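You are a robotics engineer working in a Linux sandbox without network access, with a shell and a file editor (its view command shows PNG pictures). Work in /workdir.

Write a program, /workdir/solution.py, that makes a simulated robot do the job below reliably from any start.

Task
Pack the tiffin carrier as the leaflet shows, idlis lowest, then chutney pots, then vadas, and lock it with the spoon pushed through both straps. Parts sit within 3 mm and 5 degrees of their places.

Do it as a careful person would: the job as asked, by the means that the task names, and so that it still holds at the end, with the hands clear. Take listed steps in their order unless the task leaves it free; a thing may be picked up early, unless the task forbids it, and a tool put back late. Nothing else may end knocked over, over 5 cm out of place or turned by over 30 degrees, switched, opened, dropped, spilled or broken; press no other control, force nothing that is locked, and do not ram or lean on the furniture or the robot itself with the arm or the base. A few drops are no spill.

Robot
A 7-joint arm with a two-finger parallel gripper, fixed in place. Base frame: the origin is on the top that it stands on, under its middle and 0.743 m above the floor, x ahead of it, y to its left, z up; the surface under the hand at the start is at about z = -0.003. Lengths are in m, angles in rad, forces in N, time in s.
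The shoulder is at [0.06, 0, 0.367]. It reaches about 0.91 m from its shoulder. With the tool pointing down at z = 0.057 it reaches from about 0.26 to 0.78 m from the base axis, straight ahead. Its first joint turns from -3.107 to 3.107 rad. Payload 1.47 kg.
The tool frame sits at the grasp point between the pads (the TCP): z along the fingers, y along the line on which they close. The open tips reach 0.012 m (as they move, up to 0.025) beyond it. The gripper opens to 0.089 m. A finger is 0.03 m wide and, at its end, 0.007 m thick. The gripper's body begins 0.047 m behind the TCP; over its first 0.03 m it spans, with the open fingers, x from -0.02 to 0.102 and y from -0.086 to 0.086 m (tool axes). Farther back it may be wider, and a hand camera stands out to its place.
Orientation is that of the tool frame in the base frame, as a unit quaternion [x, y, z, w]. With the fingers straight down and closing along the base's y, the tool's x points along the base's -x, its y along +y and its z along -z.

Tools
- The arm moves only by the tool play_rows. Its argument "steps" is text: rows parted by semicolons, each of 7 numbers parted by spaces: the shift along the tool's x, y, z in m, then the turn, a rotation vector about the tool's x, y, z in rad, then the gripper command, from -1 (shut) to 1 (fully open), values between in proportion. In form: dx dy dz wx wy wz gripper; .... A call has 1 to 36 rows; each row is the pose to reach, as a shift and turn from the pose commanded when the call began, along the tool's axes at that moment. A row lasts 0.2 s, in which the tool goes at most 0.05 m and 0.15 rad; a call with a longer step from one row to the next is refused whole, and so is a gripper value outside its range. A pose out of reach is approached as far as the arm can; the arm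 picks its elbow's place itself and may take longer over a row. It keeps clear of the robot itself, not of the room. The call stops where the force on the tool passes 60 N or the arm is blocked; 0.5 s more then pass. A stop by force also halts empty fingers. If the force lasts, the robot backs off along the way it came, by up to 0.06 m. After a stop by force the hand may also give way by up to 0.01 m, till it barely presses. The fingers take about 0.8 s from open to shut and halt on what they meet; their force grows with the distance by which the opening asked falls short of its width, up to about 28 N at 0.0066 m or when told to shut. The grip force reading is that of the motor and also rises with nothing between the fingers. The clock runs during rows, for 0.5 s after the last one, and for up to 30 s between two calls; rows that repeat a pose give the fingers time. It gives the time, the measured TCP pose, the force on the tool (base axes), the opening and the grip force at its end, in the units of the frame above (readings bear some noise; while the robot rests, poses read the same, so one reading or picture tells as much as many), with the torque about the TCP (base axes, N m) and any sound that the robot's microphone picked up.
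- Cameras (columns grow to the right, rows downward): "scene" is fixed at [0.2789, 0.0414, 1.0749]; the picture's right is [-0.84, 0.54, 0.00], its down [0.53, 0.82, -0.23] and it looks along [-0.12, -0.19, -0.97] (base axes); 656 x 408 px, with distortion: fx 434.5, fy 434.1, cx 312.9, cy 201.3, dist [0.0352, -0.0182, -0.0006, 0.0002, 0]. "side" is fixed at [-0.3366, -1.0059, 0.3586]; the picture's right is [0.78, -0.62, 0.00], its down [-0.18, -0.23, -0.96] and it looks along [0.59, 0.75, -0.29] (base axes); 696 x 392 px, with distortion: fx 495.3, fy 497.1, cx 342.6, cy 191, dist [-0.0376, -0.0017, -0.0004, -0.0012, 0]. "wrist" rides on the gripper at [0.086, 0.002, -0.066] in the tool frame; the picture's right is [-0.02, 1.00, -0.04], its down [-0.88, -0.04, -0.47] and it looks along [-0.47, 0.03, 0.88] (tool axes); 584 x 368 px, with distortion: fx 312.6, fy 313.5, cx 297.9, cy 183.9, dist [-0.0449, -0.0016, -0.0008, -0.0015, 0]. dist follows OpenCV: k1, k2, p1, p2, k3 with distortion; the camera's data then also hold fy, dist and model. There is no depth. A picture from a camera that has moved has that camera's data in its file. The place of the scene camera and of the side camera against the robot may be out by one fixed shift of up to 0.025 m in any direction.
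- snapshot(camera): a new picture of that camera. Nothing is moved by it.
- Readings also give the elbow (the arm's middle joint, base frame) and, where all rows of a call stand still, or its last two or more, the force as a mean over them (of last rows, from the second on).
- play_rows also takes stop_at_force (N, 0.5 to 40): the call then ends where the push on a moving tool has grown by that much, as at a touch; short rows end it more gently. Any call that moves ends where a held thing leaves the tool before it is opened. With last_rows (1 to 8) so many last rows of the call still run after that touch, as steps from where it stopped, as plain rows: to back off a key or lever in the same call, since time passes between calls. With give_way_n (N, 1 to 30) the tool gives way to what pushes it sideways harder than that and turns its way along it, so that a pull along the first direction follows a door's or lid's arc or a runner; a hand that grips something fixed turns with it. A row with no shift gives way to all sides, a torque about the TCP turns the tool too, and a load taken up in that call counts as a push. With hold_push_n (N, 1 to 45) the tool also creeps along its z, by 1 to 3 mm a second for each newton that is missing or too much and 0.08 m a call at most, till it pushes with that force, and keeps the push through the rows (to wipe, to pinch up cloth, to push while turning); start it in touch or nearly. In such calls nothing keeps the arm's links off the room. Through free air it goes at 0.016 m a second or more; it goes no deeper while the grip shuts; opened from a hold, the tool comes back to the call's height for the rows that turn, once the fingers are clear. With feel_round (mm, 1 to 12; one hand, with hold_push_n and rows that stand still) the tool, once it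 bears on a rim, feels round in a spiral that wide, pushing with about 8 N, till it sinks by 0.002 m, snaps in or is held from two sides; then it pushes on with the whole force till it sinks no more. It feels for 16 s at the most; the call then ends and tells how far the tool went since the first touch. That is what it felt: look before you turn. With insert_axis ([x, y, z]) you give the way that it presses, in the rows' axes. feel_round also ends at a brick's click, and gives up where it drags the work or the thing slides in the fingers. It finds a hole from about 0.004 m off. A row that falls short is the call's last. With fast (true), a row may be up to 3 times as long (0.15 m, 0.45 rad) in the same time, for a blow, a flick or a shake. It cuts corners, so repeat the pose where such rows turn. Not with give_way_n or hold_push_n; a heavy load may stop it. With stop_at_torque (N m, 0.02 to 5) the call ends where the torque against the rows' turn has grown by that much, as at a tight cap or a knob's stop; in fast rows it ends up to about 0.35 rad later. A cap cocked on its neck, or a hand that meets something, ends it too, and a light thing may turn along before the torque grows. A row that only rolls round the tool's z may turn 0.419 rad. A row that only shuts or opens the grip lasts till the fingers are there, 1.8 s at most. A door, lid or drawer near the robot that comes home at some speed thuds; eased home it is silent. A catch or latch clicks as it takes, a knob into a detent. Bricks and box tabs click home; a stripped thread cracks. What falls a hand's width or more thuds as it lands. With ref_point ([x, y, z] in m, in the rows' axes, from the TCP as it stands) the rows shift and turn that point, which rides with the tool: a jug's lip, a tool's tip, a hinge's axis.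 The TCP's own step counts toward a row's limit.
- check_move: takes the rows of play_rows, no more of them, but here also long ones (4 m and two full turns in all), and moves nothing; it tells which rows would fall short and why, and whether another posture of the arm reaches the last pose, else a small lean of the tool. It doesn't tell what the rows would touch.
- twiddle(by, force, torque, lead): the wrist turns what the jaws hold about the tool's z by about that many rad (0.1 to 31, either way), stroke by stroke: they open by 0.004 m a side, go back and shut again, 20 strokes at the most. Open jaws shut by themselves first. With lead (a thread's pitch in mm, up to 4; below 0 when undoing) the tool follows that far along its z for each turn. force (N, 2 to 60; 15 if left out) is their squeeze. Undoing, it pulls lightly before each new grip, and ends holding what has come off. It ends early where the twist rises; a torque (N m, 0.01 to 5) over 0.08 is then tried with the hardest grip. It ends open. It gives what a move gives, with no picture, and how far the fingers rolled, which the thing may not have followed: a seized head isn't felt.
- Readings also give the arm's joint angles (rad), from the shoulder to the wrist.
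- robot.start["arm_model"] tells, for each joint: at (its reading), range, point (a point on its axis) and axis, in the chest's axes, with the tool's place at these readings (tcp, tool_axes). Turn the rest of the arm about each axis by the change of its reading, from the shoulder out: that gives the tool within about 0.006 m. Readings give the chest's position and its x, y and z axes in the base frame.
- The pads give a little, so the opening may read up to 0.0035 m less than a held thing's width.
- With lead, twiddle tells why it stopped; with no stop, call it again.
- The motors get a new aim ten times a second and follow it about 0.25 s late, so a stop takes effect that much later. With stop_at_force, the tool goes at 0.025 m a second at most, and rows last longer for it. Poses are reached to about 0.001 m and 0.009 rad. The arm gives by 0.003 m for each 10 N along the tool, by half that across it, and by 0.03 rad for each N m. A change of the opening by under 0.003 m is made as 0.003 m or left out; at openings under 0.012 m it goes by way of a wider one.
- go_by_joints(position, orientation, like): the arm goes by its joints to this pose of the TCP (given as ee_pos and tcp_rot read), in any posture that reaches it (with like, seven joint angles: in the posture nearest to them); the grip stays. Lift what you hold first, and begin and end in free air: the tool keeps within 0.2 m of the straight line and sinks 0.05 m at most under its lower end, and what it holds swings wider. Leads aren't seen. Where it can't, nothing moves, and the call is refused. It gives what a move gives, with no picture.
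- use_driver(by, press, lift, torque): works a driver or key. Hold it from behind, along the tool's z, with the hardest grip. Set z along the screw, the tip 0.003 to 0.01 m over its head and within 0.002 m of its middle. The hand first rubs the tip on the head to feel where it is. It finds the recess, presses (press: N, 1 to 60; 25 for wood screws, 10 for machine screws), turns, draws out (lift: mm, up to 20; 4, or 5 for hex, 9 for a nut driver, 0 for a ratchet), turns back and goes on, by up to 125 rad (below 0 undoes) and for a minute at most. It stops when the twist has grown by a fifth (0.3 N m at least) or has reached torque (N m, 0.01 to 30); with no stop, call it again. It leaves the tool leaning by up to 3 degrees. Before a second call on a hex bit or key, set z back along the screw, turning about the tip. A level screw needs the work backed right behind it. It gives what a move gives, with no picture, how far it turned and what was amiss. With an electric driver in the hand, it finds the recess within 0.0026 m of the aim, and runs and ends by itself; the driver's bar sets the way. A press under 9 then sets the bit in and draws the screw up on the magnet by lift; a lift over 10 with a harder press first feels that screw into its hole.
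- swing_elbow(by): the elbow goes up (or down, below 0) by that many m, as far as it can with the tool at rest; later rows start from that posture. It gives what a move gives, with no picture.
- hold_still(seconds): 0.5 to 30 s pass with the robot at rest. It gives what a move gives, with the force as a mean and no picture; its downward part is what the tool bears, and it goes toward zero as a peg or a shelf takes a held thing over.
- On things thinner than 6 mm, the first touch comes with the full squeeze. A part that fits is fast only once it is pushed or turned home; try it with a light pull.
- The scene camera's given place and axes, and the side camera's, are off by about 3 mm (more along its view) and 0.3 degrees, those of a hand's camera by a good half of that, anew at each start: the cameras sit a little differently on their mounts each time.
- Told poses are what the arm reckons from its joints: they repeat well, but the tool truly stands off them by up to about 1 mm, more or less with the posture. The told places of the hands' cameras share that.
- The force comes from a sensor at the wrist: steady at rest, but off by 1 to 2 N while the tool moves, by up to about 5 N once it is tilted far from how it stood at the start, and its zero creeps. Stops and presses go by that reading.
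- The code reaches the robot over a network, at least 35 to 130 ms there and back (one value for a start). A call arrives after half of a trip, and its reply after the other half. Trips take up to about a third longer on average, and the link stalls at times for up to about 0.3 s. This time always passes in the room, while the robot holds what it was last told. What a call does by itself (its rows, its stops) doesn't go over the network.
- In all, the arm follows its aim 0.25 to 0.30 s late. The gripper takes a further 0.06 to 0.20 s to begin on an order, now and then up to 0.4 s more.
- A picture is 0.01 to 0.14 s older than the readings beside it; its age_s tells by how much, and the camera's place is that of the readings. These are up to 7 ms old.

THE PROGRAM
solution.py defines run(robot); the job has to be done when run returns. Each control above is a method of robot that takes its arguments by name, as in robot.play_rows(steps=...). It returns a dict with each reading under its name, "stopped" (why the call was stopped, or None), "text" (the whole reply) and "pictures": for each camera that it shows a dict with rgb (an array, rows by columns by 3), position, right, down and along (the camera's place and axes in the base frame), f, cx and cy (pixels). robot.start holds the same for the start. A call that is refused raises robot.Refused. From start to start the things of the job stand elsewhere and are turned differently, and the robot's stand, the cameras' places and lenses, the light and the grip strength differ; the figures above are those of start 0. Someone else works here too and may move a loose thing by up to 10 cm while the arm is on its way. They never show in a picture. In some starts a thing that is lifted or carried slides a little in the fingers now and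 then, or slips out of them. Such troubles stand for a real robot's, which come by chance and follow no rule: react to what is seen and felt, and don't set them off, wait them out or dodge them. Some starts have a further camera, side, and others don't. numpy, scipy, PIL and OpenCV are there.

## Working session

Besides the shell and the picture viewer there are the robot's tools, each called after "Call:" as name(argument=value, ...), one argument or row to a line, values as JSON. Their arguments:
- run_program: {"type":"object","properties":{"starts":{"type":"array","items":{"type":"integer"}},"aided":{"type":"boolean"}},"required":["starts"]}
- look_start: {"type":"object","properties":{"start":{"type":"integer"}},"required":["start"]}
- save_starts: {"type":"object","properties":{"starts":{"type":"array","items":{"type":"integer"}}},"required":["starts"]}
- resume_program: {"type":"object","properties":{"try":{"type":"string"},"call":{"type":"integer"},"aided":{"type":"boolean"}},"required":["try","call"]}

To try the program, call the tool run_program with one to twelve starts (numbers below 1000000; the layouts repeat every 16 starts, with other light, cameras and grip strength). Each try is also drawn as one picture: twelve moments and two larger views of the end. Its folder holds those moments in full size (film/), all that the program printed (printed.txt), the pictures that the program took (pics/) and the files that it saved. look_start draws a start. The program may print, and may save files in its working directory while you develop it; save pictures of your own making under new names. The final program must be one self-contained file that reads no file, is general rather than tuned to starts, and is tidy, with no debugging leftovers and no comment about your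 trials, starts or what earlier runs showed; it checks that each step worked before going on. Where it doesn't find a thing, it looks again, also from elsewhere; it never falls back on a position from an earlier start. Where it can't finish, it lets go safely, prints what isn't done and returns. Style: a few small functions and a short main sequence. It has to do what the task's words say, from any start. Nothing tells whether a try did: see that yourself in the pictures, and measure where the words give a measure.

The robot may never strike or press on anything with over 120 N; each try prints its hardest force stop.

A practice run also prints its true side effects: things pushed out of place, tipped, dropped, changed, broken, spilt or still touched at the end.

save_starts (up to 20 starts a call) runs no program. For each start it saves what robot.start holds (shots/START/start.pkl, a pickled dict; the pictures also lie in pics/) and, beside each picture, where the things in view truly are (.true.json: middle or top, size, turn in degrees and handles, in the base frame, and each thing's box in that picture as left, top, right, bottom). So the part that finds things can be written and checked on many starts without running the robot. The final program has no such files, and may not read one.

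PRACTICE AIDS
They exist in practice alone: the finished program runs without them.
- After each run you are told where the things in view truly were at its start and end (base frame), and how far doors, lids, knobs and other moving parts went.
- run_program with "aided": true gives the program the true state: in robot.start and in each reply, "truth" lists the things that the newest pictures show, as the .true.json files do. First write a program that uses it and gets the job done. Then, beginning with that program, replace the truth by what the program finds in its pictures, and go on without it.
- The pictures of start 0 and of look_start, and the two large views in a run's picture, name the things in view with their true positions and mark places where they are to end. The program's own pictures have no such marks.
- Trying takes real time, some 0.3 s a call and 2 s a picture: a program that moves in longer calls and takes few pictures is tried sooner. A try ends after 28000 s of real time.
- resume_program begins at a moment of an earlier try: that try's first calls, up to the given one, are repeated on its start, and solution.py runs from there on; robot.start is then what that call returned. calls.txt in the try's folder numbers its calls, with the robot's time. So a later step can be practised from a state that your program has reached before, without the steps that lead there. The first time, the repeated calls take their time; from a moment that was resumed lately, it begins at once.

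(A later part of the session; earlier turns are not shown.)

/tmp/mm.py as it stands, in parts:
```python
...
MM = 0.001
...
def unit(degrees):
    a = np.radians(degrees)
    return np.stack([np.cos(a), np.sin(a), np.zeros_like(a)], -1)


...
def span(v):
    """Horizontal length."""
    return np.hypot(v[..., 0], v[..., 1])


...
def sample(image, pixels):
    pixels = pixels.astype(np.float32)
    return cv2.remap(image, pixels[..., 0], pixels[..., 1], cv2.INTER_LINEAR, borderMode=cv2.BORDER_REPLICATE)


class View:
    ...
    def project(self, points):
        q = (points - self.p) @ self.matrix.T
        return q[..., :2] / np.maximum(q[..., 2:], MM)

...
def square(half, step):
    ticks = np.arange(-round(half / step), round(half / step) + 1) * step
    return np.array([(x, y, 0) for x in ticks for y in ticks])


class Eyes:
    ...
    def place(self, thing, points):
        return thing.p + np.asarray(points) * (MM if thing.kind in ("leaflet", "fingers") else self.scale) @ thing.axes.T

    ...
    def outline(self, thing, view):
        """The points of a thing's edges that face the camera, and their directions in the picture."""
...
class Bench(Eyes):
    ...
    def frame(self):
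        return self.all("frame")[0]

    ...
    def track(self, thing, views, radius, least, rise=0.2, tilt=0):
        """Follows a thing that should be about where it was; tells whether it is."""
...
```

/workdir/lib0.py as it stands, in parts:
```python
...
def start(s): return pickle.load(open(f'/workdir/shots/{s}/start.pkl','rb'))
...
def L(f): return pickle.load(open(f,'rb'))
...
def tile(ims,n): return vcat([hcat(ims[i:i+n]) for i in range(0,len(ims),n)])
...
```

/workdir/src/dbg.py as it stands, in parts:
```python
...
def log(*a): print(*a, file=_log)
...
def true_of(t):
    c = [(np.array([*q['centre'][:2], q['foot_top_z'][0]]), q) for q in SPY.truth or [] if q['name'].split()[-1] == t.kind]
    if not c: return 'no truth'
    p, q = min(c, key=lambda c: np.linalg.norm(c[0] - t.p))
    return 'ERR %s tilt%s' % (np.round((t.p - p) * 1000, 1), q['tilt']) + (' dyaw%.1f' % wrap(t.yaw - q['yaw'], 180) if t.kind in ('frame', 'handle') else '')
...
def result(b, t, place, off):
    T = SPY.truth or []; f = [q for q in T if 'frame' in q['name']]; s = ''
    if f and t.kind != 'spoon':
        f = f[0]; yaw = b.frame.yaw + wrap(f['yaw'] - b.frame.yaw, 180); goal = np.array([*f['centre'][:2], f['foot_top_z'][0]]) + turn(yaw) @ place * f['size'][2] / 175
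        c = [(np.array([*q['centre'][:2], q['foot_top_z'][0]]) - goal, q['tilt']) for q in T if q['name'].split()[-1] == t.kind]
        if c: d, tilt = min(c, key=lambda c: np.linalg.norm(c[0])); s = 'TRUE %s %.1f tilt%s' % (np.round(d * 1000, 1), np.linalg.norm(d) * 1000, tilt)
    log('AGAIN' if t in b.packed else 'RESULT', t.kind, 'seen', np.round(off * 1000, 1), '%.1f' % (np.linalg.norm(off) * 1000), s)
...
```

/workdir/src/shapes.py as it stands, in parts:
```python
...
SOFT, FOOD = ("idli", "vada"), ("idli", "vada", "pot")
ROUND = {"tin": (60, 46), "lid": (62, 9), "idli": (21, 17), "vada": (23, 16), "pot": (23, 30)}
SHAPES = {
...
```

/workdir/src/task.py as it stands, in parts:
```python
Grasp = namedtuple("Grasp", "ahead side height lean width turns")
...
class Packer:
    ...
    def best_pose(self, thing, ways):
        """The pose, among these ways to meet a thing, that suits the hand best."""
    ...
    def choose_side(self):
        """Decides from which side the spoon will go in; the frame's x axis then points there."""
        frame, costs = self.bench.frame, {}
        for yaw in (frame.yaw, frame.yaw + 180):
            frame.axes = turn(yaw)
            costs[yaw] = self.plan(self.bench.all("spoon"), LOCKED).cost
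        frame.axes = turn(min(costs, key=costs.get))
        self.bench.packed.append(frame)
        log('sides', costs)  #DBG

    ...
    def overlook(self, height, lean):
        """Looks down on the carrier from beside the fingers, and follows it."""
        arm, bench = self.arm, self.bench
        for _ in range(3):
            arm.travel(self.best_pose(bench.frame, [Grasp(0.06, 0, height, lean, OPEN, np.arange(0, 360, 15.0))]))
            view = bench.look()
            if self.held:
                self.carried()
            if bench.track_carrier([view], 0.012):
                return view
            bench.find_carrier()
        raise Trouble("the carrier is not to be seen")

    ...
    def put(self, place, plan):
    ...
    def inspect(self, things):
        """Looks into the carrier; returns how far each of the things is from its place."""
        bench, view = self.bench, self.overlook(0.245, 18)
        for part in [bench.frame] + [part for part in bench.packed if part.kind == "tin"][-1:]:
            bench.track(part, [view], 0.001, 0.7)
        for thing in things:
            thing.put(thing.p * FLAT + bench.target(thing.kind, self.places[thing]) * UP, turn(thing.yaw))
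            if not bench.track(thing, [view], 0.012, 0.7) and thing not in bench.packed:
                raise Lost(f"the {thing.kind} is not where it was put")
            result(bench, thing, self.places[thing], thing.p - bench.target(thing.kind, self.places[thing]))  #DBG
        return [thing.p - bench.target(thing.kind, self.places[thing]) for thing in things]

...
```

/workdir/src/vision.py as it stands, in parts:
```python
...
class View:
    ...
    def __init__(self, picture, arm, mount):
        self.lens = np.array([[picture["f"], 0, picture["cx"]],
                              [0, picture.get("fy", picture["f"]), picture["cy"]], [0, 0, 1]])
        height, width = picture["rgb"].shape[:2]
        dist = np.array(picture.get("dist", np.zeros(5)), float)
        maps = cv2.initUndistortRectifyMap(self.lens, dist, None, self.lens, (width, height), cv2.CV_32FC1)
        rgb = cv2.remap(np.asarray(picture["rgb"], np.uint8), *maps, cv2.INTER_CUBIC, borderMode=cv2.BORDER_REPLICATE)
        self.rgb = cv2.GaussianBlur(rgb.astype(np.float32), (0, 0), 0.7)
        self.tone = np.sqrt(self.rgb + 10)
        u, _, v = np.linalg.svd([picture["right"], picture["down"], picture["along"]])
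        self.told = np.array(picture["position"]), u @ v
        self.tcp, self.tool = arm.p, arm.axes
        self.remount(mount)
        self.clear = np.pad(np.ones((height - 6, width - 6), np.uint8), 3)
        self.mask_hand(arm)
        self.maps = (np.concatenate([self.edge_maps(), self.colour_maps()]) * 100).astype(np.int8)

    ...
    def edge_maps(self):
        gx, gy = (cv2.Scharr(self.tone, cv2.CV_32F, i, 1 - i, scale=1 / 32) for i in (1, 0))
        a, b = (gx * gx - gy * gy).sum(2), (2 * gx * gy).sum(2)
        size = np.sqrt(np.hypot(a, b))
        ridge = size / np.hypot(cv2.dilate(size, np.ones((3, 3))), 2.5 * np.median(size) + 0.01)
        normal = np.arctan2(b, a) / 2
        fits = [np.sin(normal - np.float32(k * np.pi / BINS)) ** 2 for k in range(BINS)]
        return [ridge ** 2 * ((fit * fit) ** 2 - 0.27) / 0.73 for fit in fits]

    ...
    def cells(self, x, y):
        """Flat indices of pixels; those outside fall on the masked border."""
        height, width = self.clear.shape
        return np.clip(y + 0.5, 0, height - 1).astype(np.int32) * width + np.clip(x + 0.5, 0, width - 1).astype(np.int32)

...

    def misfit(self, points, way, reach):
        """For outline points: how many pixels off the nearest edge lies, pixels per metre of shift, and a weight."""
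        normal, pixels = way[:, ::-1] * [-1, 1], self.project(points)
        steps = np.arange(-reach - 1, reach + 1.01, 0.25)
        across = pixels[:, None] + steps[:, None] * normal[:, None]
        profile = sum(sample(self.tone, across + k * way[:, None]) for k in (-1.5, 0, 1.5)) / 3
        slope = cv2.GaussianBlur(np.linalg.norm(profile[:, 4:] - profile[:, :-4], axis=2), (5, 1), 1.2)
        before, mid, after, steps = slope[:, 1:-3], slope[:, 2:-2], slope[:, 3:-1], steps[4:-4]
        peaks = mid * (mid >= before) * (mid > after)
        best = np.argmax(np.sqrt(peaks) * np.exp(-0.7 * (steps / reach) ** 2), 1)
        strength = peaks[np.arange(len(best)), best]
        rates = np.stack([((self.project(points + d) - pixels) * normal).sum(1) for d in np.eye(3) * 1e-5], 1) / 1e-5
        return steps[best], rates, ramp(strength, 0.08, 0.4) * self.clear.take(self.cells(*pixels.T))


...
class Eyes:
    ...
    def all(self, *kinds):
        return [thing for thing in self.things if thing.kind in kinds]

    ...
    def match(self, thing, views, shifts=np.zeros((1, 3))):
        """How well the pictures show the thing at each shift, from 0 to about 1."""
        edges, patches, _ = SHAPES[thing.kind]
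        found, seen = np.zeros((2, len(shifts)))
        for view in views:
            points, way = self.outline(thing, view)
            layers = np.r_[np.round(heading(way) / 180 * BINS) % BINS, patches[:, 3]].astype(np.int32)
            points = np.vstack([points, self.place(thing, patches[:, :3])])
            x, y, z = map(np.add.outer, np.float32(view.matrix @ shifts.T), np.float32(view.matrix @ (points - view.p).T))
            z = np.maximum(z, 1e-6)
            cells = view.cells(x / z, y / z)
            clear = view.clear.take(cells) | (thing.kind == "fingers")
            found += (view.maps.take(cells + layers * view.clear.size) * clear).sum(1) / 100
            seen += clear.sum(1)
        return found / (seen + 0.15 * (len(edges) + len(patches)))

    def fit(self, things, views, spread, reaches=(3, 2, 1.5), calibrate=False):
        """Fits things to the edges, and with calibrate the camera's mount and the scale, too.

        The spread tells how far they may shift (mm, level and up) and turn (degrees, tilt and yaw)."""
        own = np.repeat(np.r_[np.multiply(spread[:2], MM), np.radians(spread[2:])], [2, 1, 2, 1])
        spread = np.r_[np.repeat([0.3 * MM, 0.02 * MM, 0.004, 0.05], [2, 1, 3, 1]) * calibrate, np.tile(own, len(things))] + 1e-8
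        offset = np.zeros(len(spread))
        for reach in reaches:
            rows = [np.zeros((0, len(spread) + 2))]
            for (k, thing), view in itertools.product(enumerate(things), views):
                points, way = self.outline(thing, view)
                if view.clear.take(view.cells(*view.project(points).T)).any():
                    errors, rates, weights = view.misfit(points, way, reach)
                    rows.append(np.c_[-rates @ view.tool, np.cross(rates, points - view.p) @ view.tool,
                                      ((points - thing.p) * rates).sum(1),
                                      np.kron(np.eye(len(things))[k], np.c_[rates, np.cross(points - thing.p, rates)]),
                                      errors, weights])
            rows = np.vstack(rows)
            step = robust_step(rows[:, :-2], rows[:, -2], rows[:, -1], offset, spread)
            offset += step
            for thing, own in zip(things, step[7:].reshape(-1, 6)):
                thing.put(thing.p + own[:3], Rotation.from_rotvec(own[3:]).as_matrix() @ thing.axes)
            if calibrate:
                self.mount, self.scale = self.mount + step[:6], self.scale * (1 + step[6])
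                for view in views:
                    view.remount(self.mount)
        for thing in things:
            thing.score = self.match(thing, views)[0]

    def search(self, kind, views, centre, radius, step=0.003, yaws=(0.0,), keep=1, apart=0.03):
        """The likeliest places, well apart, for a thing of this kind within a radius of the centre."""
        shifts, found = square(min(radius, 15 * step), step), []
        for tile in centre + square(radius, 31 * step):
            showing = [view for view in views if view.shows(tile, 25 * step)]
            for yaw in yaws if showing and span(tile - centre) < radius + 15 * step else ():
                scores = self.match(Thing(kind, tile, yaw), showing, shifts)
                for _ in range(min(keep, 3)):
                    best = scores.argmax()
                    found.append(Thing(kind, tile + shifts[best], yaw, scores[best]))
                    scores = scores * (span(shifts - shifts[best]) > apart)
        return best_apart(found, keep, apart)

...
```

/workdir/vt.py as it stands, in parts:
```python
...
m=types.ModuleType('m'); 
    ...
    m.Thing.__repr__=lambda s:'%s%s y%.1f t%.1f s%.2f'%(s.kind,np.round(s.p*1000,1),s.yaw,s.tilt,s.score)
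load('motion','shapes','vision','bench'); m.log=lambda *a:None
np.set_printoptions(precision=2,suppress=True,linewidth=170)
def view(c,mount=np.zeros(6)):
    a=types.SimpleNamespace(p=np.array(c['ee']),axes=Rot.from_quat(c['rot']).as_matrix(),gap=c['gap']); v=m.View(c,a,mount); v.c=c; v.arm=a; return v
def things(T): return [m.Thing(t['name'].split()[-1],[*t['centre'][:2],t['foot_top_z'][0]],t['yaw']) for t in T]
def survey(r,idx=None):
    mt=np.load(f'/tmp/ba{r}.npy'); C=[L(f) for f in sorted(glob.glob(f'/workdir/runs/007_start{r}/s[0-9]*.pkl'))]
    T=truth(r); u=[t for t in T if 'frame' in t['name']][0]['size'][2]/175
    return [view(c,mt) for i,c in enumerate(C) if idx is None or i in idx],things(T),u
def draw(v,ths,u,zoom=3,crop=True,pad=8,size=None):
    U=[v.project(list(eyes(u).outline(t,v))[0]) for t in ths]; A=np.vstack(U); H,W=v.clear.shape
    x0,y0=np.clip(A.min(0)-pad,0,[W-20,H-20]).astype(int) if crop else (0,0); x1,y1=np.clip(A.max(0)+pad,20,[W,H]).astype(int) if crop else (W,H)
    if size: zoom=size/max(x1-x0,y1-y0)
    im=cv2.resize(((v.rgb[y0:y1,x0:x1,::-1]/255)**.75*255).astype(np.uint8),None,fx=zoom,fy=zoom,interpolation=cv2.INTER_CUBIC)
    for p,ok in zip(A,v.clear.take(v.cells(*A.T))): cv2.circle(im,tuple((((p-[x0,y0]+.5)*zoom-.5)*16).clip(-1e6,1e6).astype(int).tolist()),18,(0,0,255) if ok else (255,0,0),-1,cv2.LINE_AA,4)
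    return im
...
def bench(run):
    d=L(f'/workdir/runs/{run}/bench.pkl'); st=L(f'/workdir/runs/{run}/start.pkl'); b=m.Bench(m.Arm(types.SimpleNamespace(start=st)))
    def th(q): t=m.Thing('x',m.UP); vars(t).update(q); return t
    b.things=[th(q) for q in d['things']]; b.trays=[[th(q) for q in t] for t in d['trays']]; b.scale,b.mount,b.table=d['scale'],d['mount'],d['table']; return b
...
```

View /tmp/a.png

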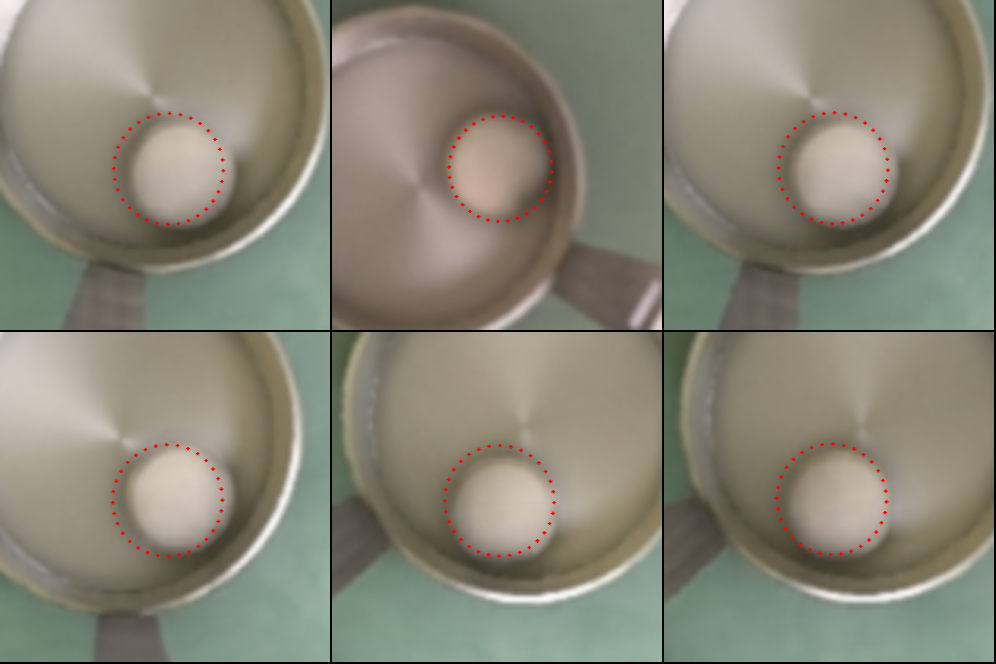

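```bash
cd /workdir && python3 - <<'E'
def sub(f,a,b):
    s=open('src/'+f).read(); assert s.count(a)==1,(f,a); open('src/'+f,'w').write(s.replace(a,b))
sub('vision.py','''        a, b = (gx * gx''','''        self.uphill = gx[..., 0] + 1j * gy[..., 0]
        a, b = (gx * gx''')
sub('vision.py','def misfit(self, points, way, reach):','def misfit(self, points, way, reach, bright):')
sub('vision.py','''        slope = cv2.GaussianBlur(np.linalg.norm(profile[:, 4:] - profile[:, :-4], axis=2), (5, 1), 1.2)
''','''        change = profile[:, 4:] - profile[:, :-4]
        slope = cv2.GaussianBlur(np.linalg.norm(np.minimum(change, 0) if bright else change, axis=2), (5, 1), 1.2)
''')
sub('vision.py','view.misfit(points, way, reach)','view.misfit(points, way, reach, thing.kind in BRIGHT)')
sub('vision.py','''            found += (view.maps.take(cells + layers * view.clear.size) * clear).sum(1) / 100
''','''            fits = view.maps.take(cells + layers * view.clear.size) * clear
            if thing.kind in BRIGHT:
                fits[:, :len(way)] *= (view.uphill.take(cells[:, :len(way)]) * (way @ [1, -1j])).imag < 0
            found += fits.sum(1) / 100
''')
sub('shapes.py','ROUND = {','BRIGHT = ("idli",)  # brighter than what lies round them, unlike their shadows\nROUND = {')
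E
cat > t16.py <<'E'
from vt import *
kind=sys.argv[2]; R={}; rng=np.random.default_rng(0); W=[]
for d in sorted(glob.glob('/workdir/runs/'+sys.argv[1])):
    run=d.split('/')[-1]; b=bench(run); n=0
    for f in sorted(glob.glob(d+'/s[0-9]*.pkl'))[9:]:
        c=L(f); A=Rot.from_quat(c['rot']).as_matrix()
        if abs(np.degrees(np.arctan2(A[2,0],-A[2,2]))-18)>.7: continue
        b.things=things(c['truth']); fr=b.all('frame')
        if not fr or m.span(fr[0].p-np.array(c['position']))>.03: continue
        ts=[t for t in b.all(kind) if m.span(t.p-fr[0].p)<.05 and not any(m.span(q.p-fr[0].p)<.02 and q.p[2]>t.p[2] for q in b.all('tin','lid'))]
        if not ts: continue
        v=view(c,b.mount); n+=1
        for t in ts:
            p=t.p.copy(); o=rng.normal(size=3)*.002*m.FLAT
            for name,br in (('old',()),('new',('idli',))):
                m.BRIGHT=br; t.p=p+o; b.track(t,[v],.012,0); R.setdefault((run,name),[]).append([*(t.p-p)[:2]*1000,t.score])
            W.append((m.span(t.p-p),run,draw(v,[t],b,size=250,pad=25))); t.p=p
for name in ('old','new'):
    print(name,*['%s:%.1f/%.1f/s%.2f'%(r[9:],np.median(m.span(np.array(x))),m.span(np.array(x)).max(),np.array(x)[:,2].min()) for (r,n),x in R.items() if n==name])
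    print(np.percentile(m.span(np.vstack([x for (r,n),x in R.items() if n==name])),[50,75,90,95,100]))
W.sort(key=lambda w:-w[0]); seen={}
for w in W: seen.setdefault(w[1],w[2])
cv2.imwrite('/tmp/a.png',tile(list(seen.values())[:8],4))
E
python3 t16.py '026*' idli
```

```text
Traceback (most recent call last):
  File "/workdir/t16.py", line 16, in <module>
    m.BRIGHT=br; t.p=p+o; b.track(t,[v],.012,0); R.setdefault((run,name),[]).append([*(t.p-p)[:2]*1000,t.score])
                          ~~~~~~~^^^^^^^^^^^^^^
  File "/tmp/mm.py", line 797, in track
    log('track' if found else 'LOST', thing, 'by', np.round((thing.p - p) / MM, 1), true_of(thing), 'was%.2f' % was, '+%d' % len(thing.parts))  #DBG
                                                                                    ^^^^^^^
NameError: name 'true_of' is not defined
```

```bash
cd /workdir && sed -i 's/; m.log=lambda \*a:None/; m.log=m.true_of=lambda *a:None/' vt.py && python3 t16.py '026*' idli
```

```text
old 10:0.9/3.7/s0.49 11:0.6/3.3/s0.45 12:1.3/5.1/s0.45 14:2.5/3.7/s0.36 15:2.8/4.0/s0.45 37:0.6/5.2/s0.47 6:1.2/5.5/s0.47 8:1.0/4.0/s0.50
[1.02 2.3  3.28 3.76 5.48]
new 10:0.9/4.4/s0.41 11:0.5/2.7/s0.45 12:1.1/2.4/s0.42 14:3.2/4.1/s0.33 15:0.8/3.7/s0.42 37:0.5/0.8/s0.42 6:1.3/3.6/s0.45 8:0.8/3.5/s0.40
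[0.94 1.7  3.1  3.49 4.38]
```

View /tmp/a.png

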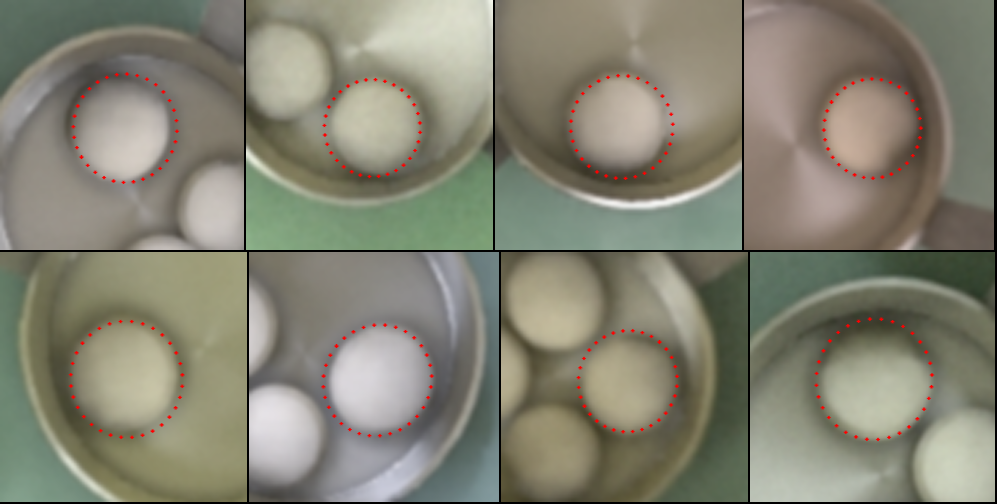

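```bash
cd /workdir && cat > t17.py <<'E'
from vt import *
ims=[]
for d in sorted(glob.glob('/workdir/runs/026*')):
    run=d.split('/')[-1]; b=bench(run)
    for f in sorted(glob.glob(d+'/s[0-9]*.pkl'))[9:]:
        c=L(f); A=Rot.from_quat(c['rot']).as_matrix()
        if abs(np.degrees(np.arctan2(A[2,0],-A[2,2]))-18)>.7: continue
        b.things=things(c['truth']); fr=b.all('frame'); ts=[t for t in b.all('idli') if m.span(t.p-fr[0].p)<.05]
        if not ts: continue
        v=view(c,b.mount); t=ts[0]; r=np.arange(12,30,.125); a=np.arange(0,360,1.5)
        P=b.place(t,r[:,None,None]*m.unit(a)[None]+[0,0,10]); im=m.sample(v.rgb,v.project(P))
        g=np.gradient(cv2.GaussianBlur(im,(0,0),2),axis=0)*90+128; im=(im-im.mean((0,1)))*2.5+128
        im=np.vstack([im,g]).clip(0,255).astype(np.uint8)[...,::-1].copy(); im[72::144,::4]=(0,0,255); ims.append(im)
        print(run,[q['size'] for q in c['truth'] if 'idli' in q['name']][0],b.scale*42); break
cv2.imwrite('/tmp/a.png',tile(ims,4))
E
python3 t17.py
```

```text
026_start10 [0.04, 0.04, 0.019] 0.04022412622044493
026_start11 [0.042, 0.042, 0.02] 0.04226913502638009
026_start12 [0.041, 0.041, 0.019] 0.040783088216201184
026_start14 [0.04, 0.04, 0.019] 0.040100580995506785
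026_start15 [0.039, 0.039, 0.019] 0.03912372392491171
026_start37 [0.045, 0.045, 0.021] 0.04483936953021694
026_start6 [0.041, 0.041, 0.019] 0.040500459292884046
026_start8 [0.039, 0.039, 0.019] 0.03942255913658619
```

View /tmp/a.png

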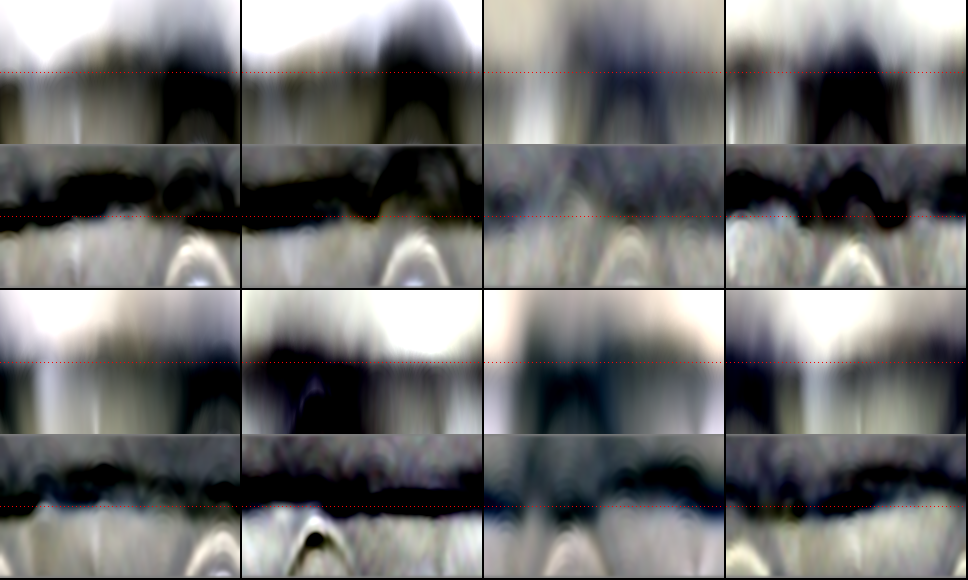

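```bash
cd /workdir && cat > t18.py <<'E'
from vt import *
kind=sys.argv[2]; R={}; rng=np.random.default_rng(0)
def crease(b,t,v,d,out,sat,e3=0):
    pts,way=b.outline(t,v); nrm=way[:,::-1]*[-1,1]; sh=m.square(.009,.0003); px=v.project(pts+sh[:,None]); im=v.tone.sum(2)
    f=lambda k:m.sample(im,px+(out+k*d)*nrm)
    x=f(-1)+f(1)-2*f(0)
    if e3: x=np.hypot(np.maximum(x,0),e3*(f(1.5)-3*f(.5)+3*f(-.5)-f(-1.5)))
    return t.p+sh[(np.sign(x)*abs(x)**sat).sum(1).argmax()]
V={'d1.5':(1.5,0,1),'d1.5s':(1.5,0,.5),'d1.5so':(1.5,.5,.5),'d1s':(1,.3,.5),'d2s':(2,.5,.5),'d3s':(3,.5,.5),'d2o1':(2,1,.5),'e3':(1.5,0,.5,.7)}
for d in sorted(glob.glob('/workdir/runs/'+sys.argv[1])):
    run=d.split('/')[-1]; b=bench(run); n=0
    for f in sorted(glob.glob(d+'/s[0-9]*.pkl'))[9:]:
        c=L(f); A=Rot.from_quat(c['rot']).as_matrix()
        if c['gap']<.08: continue
        b.things=things(c['truth']); fr=b.all('frame')
        if not fr or m.span(fr[0].p-np.array(c['position']))>.02: continue
        ts=[t for t in b.all(kind) if m.span(t.p-fr[0].p)<.05 and not any(m.span(q.p-fr[0].p)<.02 and q.p[2]>t.p[2] for q in b.all('tin','lid'))]
        if not ts or n>5: continue
        v=view(c,b.mount); n+=1
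        for t in ts:
            p=t.p.copy(); t.p=p+rng.normal(size=3)*.002*m.FLAT
            for name,a in V.items(): R.setdefault((run,name),[]).append((crease(b,t,v,*a)-p)*1000)
            t.p=p
for name in V:
    print(name,*['%s:%.1f/%.1f'%(r[9:],np.median(m.span(np.array(x))),m.span(np.array(x)).max()) for (r,n),x in R.items() if n==name],np.percentile(m.span(np.vstack([x for (r,n),x in R.items() if n==name])),[50,75,90,95,100]))
E
python3 t18.py '026*' idli
```

```text
d1.5 10:1.9/3.0 11:1.4/1.9 12:1.5/2.7 14:1.6/2.2 15:1.8/2.7 37:1.1/2.4 6:2.0/3.1 8:1.4/2.6 [1.51 1.96 2.34 2.62 3.09]
d1.5s 10:1.6/3.0 11:1.2/1.8 12:1.2/2.7 14:1.4/2.3 15:1.1/2.1 37:1.1/2.0 6:1.8/2.8 8:1.2/1.7 [1.27 1.63 2.07 2.41 3.  ]
d1.5so 10:1.7/3.0 11:1.1/1.5 12:1.2/1.6 14:1.3/1.9 15:1.1/1.4 37:0.9/1.2 6:1.7/2.8 8:1.0/1.5 [1.17 1.4  1.82 2.28 3.  ]
d1s 10:1.4/2.7 11:0.9/1.5 12:1.0/1.6 14:1.1/1.9 15:1.0/1.4 37:0.8/1.2 6:2.0/2.8 8:1.0/1.3 [1.11 1.33 1.84 2.2  2.84]
d2s 10:1.7/3.0 11:1.0/1.8 12:1.1/1.6 14:1.3/1.9 15:1.1/1.4 37:0.9/1.2 6:1.8/2.8 8:1.0/1.5 [1.17 1.43 1.94 2.33 3.  ]
d3s 10:1.8/3.3 11:1.0/1.8 12:1.2/1.6 14:1.1/1.9 15:1.3/1.8 37:1.1/1.5 6:1.9/2.9 8:1.2/1.6 [1.21 1.53 2.01 2.52 3.28]
d2o1 10:1.4/3.2 11:0.5/1.5 12:1.1/1.6 14:1.4/3.2 15:1.1/1.3 37:0.8/1.2 6:1.7/2.8 8:1.0/1.3 [1.09 1.38 2.13 2.6  3.23]
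e3 10:1.1/2.1 11:0.8/1.8 12:1.1/1.8 14:1.0/1.9 15:0.9/1.1 37:0.5/1.2 6:1.5/2.5 8:0.8/1.3 [0.96 1.28 1.67 1.92 2.5 ]
```

```bash
cd /workdir && cat > ed.py <<'E'
def sub(f,a,b):
    s=open('/workdir/src/'+f).read(); assert s.count(a)==1,(f,a,s.count(a)); open('/workdir/src/'+f,'w').write(s.replace(a,b))
def func(f,name,new):
    "replace a method or function"
    import re
    s=open('/workdir/src/'+f).read(); g=re.search(r'^( *)def %s\('%name,s,re.M); ind=g[1]
    e=re.compile(r'\n+(?= {0,%d}\S)'%len(ind)).search(s,g.end()); end=e.start() if e else len(s)-1
    open('/workdir/src/'+f,'w').write(s[:g.start()]+new.strip('\n')+s[end:] if new else s[:g.start()].rstrip('\n')+s[end:])
E
python3 - <<'E'
from ed import *
sub('vision.py','''        self.uphill = gx[..., 0] + 1j * gy[..., 0]
''','')
sub('vision.py','reach, bright):','reach):')
sub('vision.py','''        change = profile[:, 4:] - profile[:, :-4]
        slope = cv2.GaussianBlur(np.linalg.norm(np.minimum(change, 0) if bright else change, axis=2), (5, 1), 1.2)
''','''        slope = cv2.GaussianBlur(np.linalg.norm(profile[:, 4:] - profile[:, :-4], axis=2), (5, 1), 1.2)
''')
sub('vision.py','reach, thing.kind in BRIGHT)','reach)')
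sub('vision.py','''            fits = view.maps.take(cells + layers * view.clear.size) * clear
            if thing.kind in BRIGHT:
                fits[:, :len(way)] *= (view.uphill.take(cells[:, :len(way)]) * (way @ [1, -1j])).imag < 0
            found += fits.sum(1) / 100
''','''            found += (view.maps.take(cells + layers * view.clear.size) * clear).sum(1) / 100
''')
sub('shapes.py','BRIGHT = ("idli",)  # brighter than what lies round them, unlike their shadows\n','')
sub('vision.py','''    def search(self''','''    def fit_crease(self, thing, view):
        """Centres a pale thing on pale ground by the crease in which its shading ends."""
        (points, way), shifts, tone = self.outline(thing, view), square(0.007, 0.3 * MM), view.tone.sum(2)
        pixels, normal = view.project(points + shifts[:, None]), way[:, ::-1] * [-1, 1]
        bends = np.diff([sample(tone, pixels + k * normal) for k in (-2.25, -0.75, 0.75, 2.25)], 2, axis=0)
        sharpness = np.hypot(np.maximum(bends.mean(0), 0), 0.7 * (bends[1] - bends[0]))
        thing.p = thing.p + shifts[np.sqrt(sharpness).sum(1).argmax()]
        log('crease', thing, true_of(thing))  #DBG

    def search(self''')
sub('task.py','self.best_pose(bench.frame, [Grasp(0.06,','self.best_pose(bench.carrier, [Grasp(0.055,')
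sub('task.py','''        bench, view = self.bench, self.overlook(0.245, 18)
''','''        bench, floor = self.bench, self.places[things[0]][2] * self.bench.scale
        view = self.overlook(floor + 0.09 if things[0].kind in FOOD else 0.245, 18)
''')
sub('task.py','''            result(bench, thing,''','''            if thing.kind == "idli":
                bench.fit_crease(thing, view)
            result(bench, thing,''')
sub('task.py','''        self.bench.packed.append(frame)
''','''        self.bench.carrier.put(frame.p, frame.axes)
        self.bench.packed.append(frame)
''')
E
./mk task.py dbg.py
```

```text
(no output)
```

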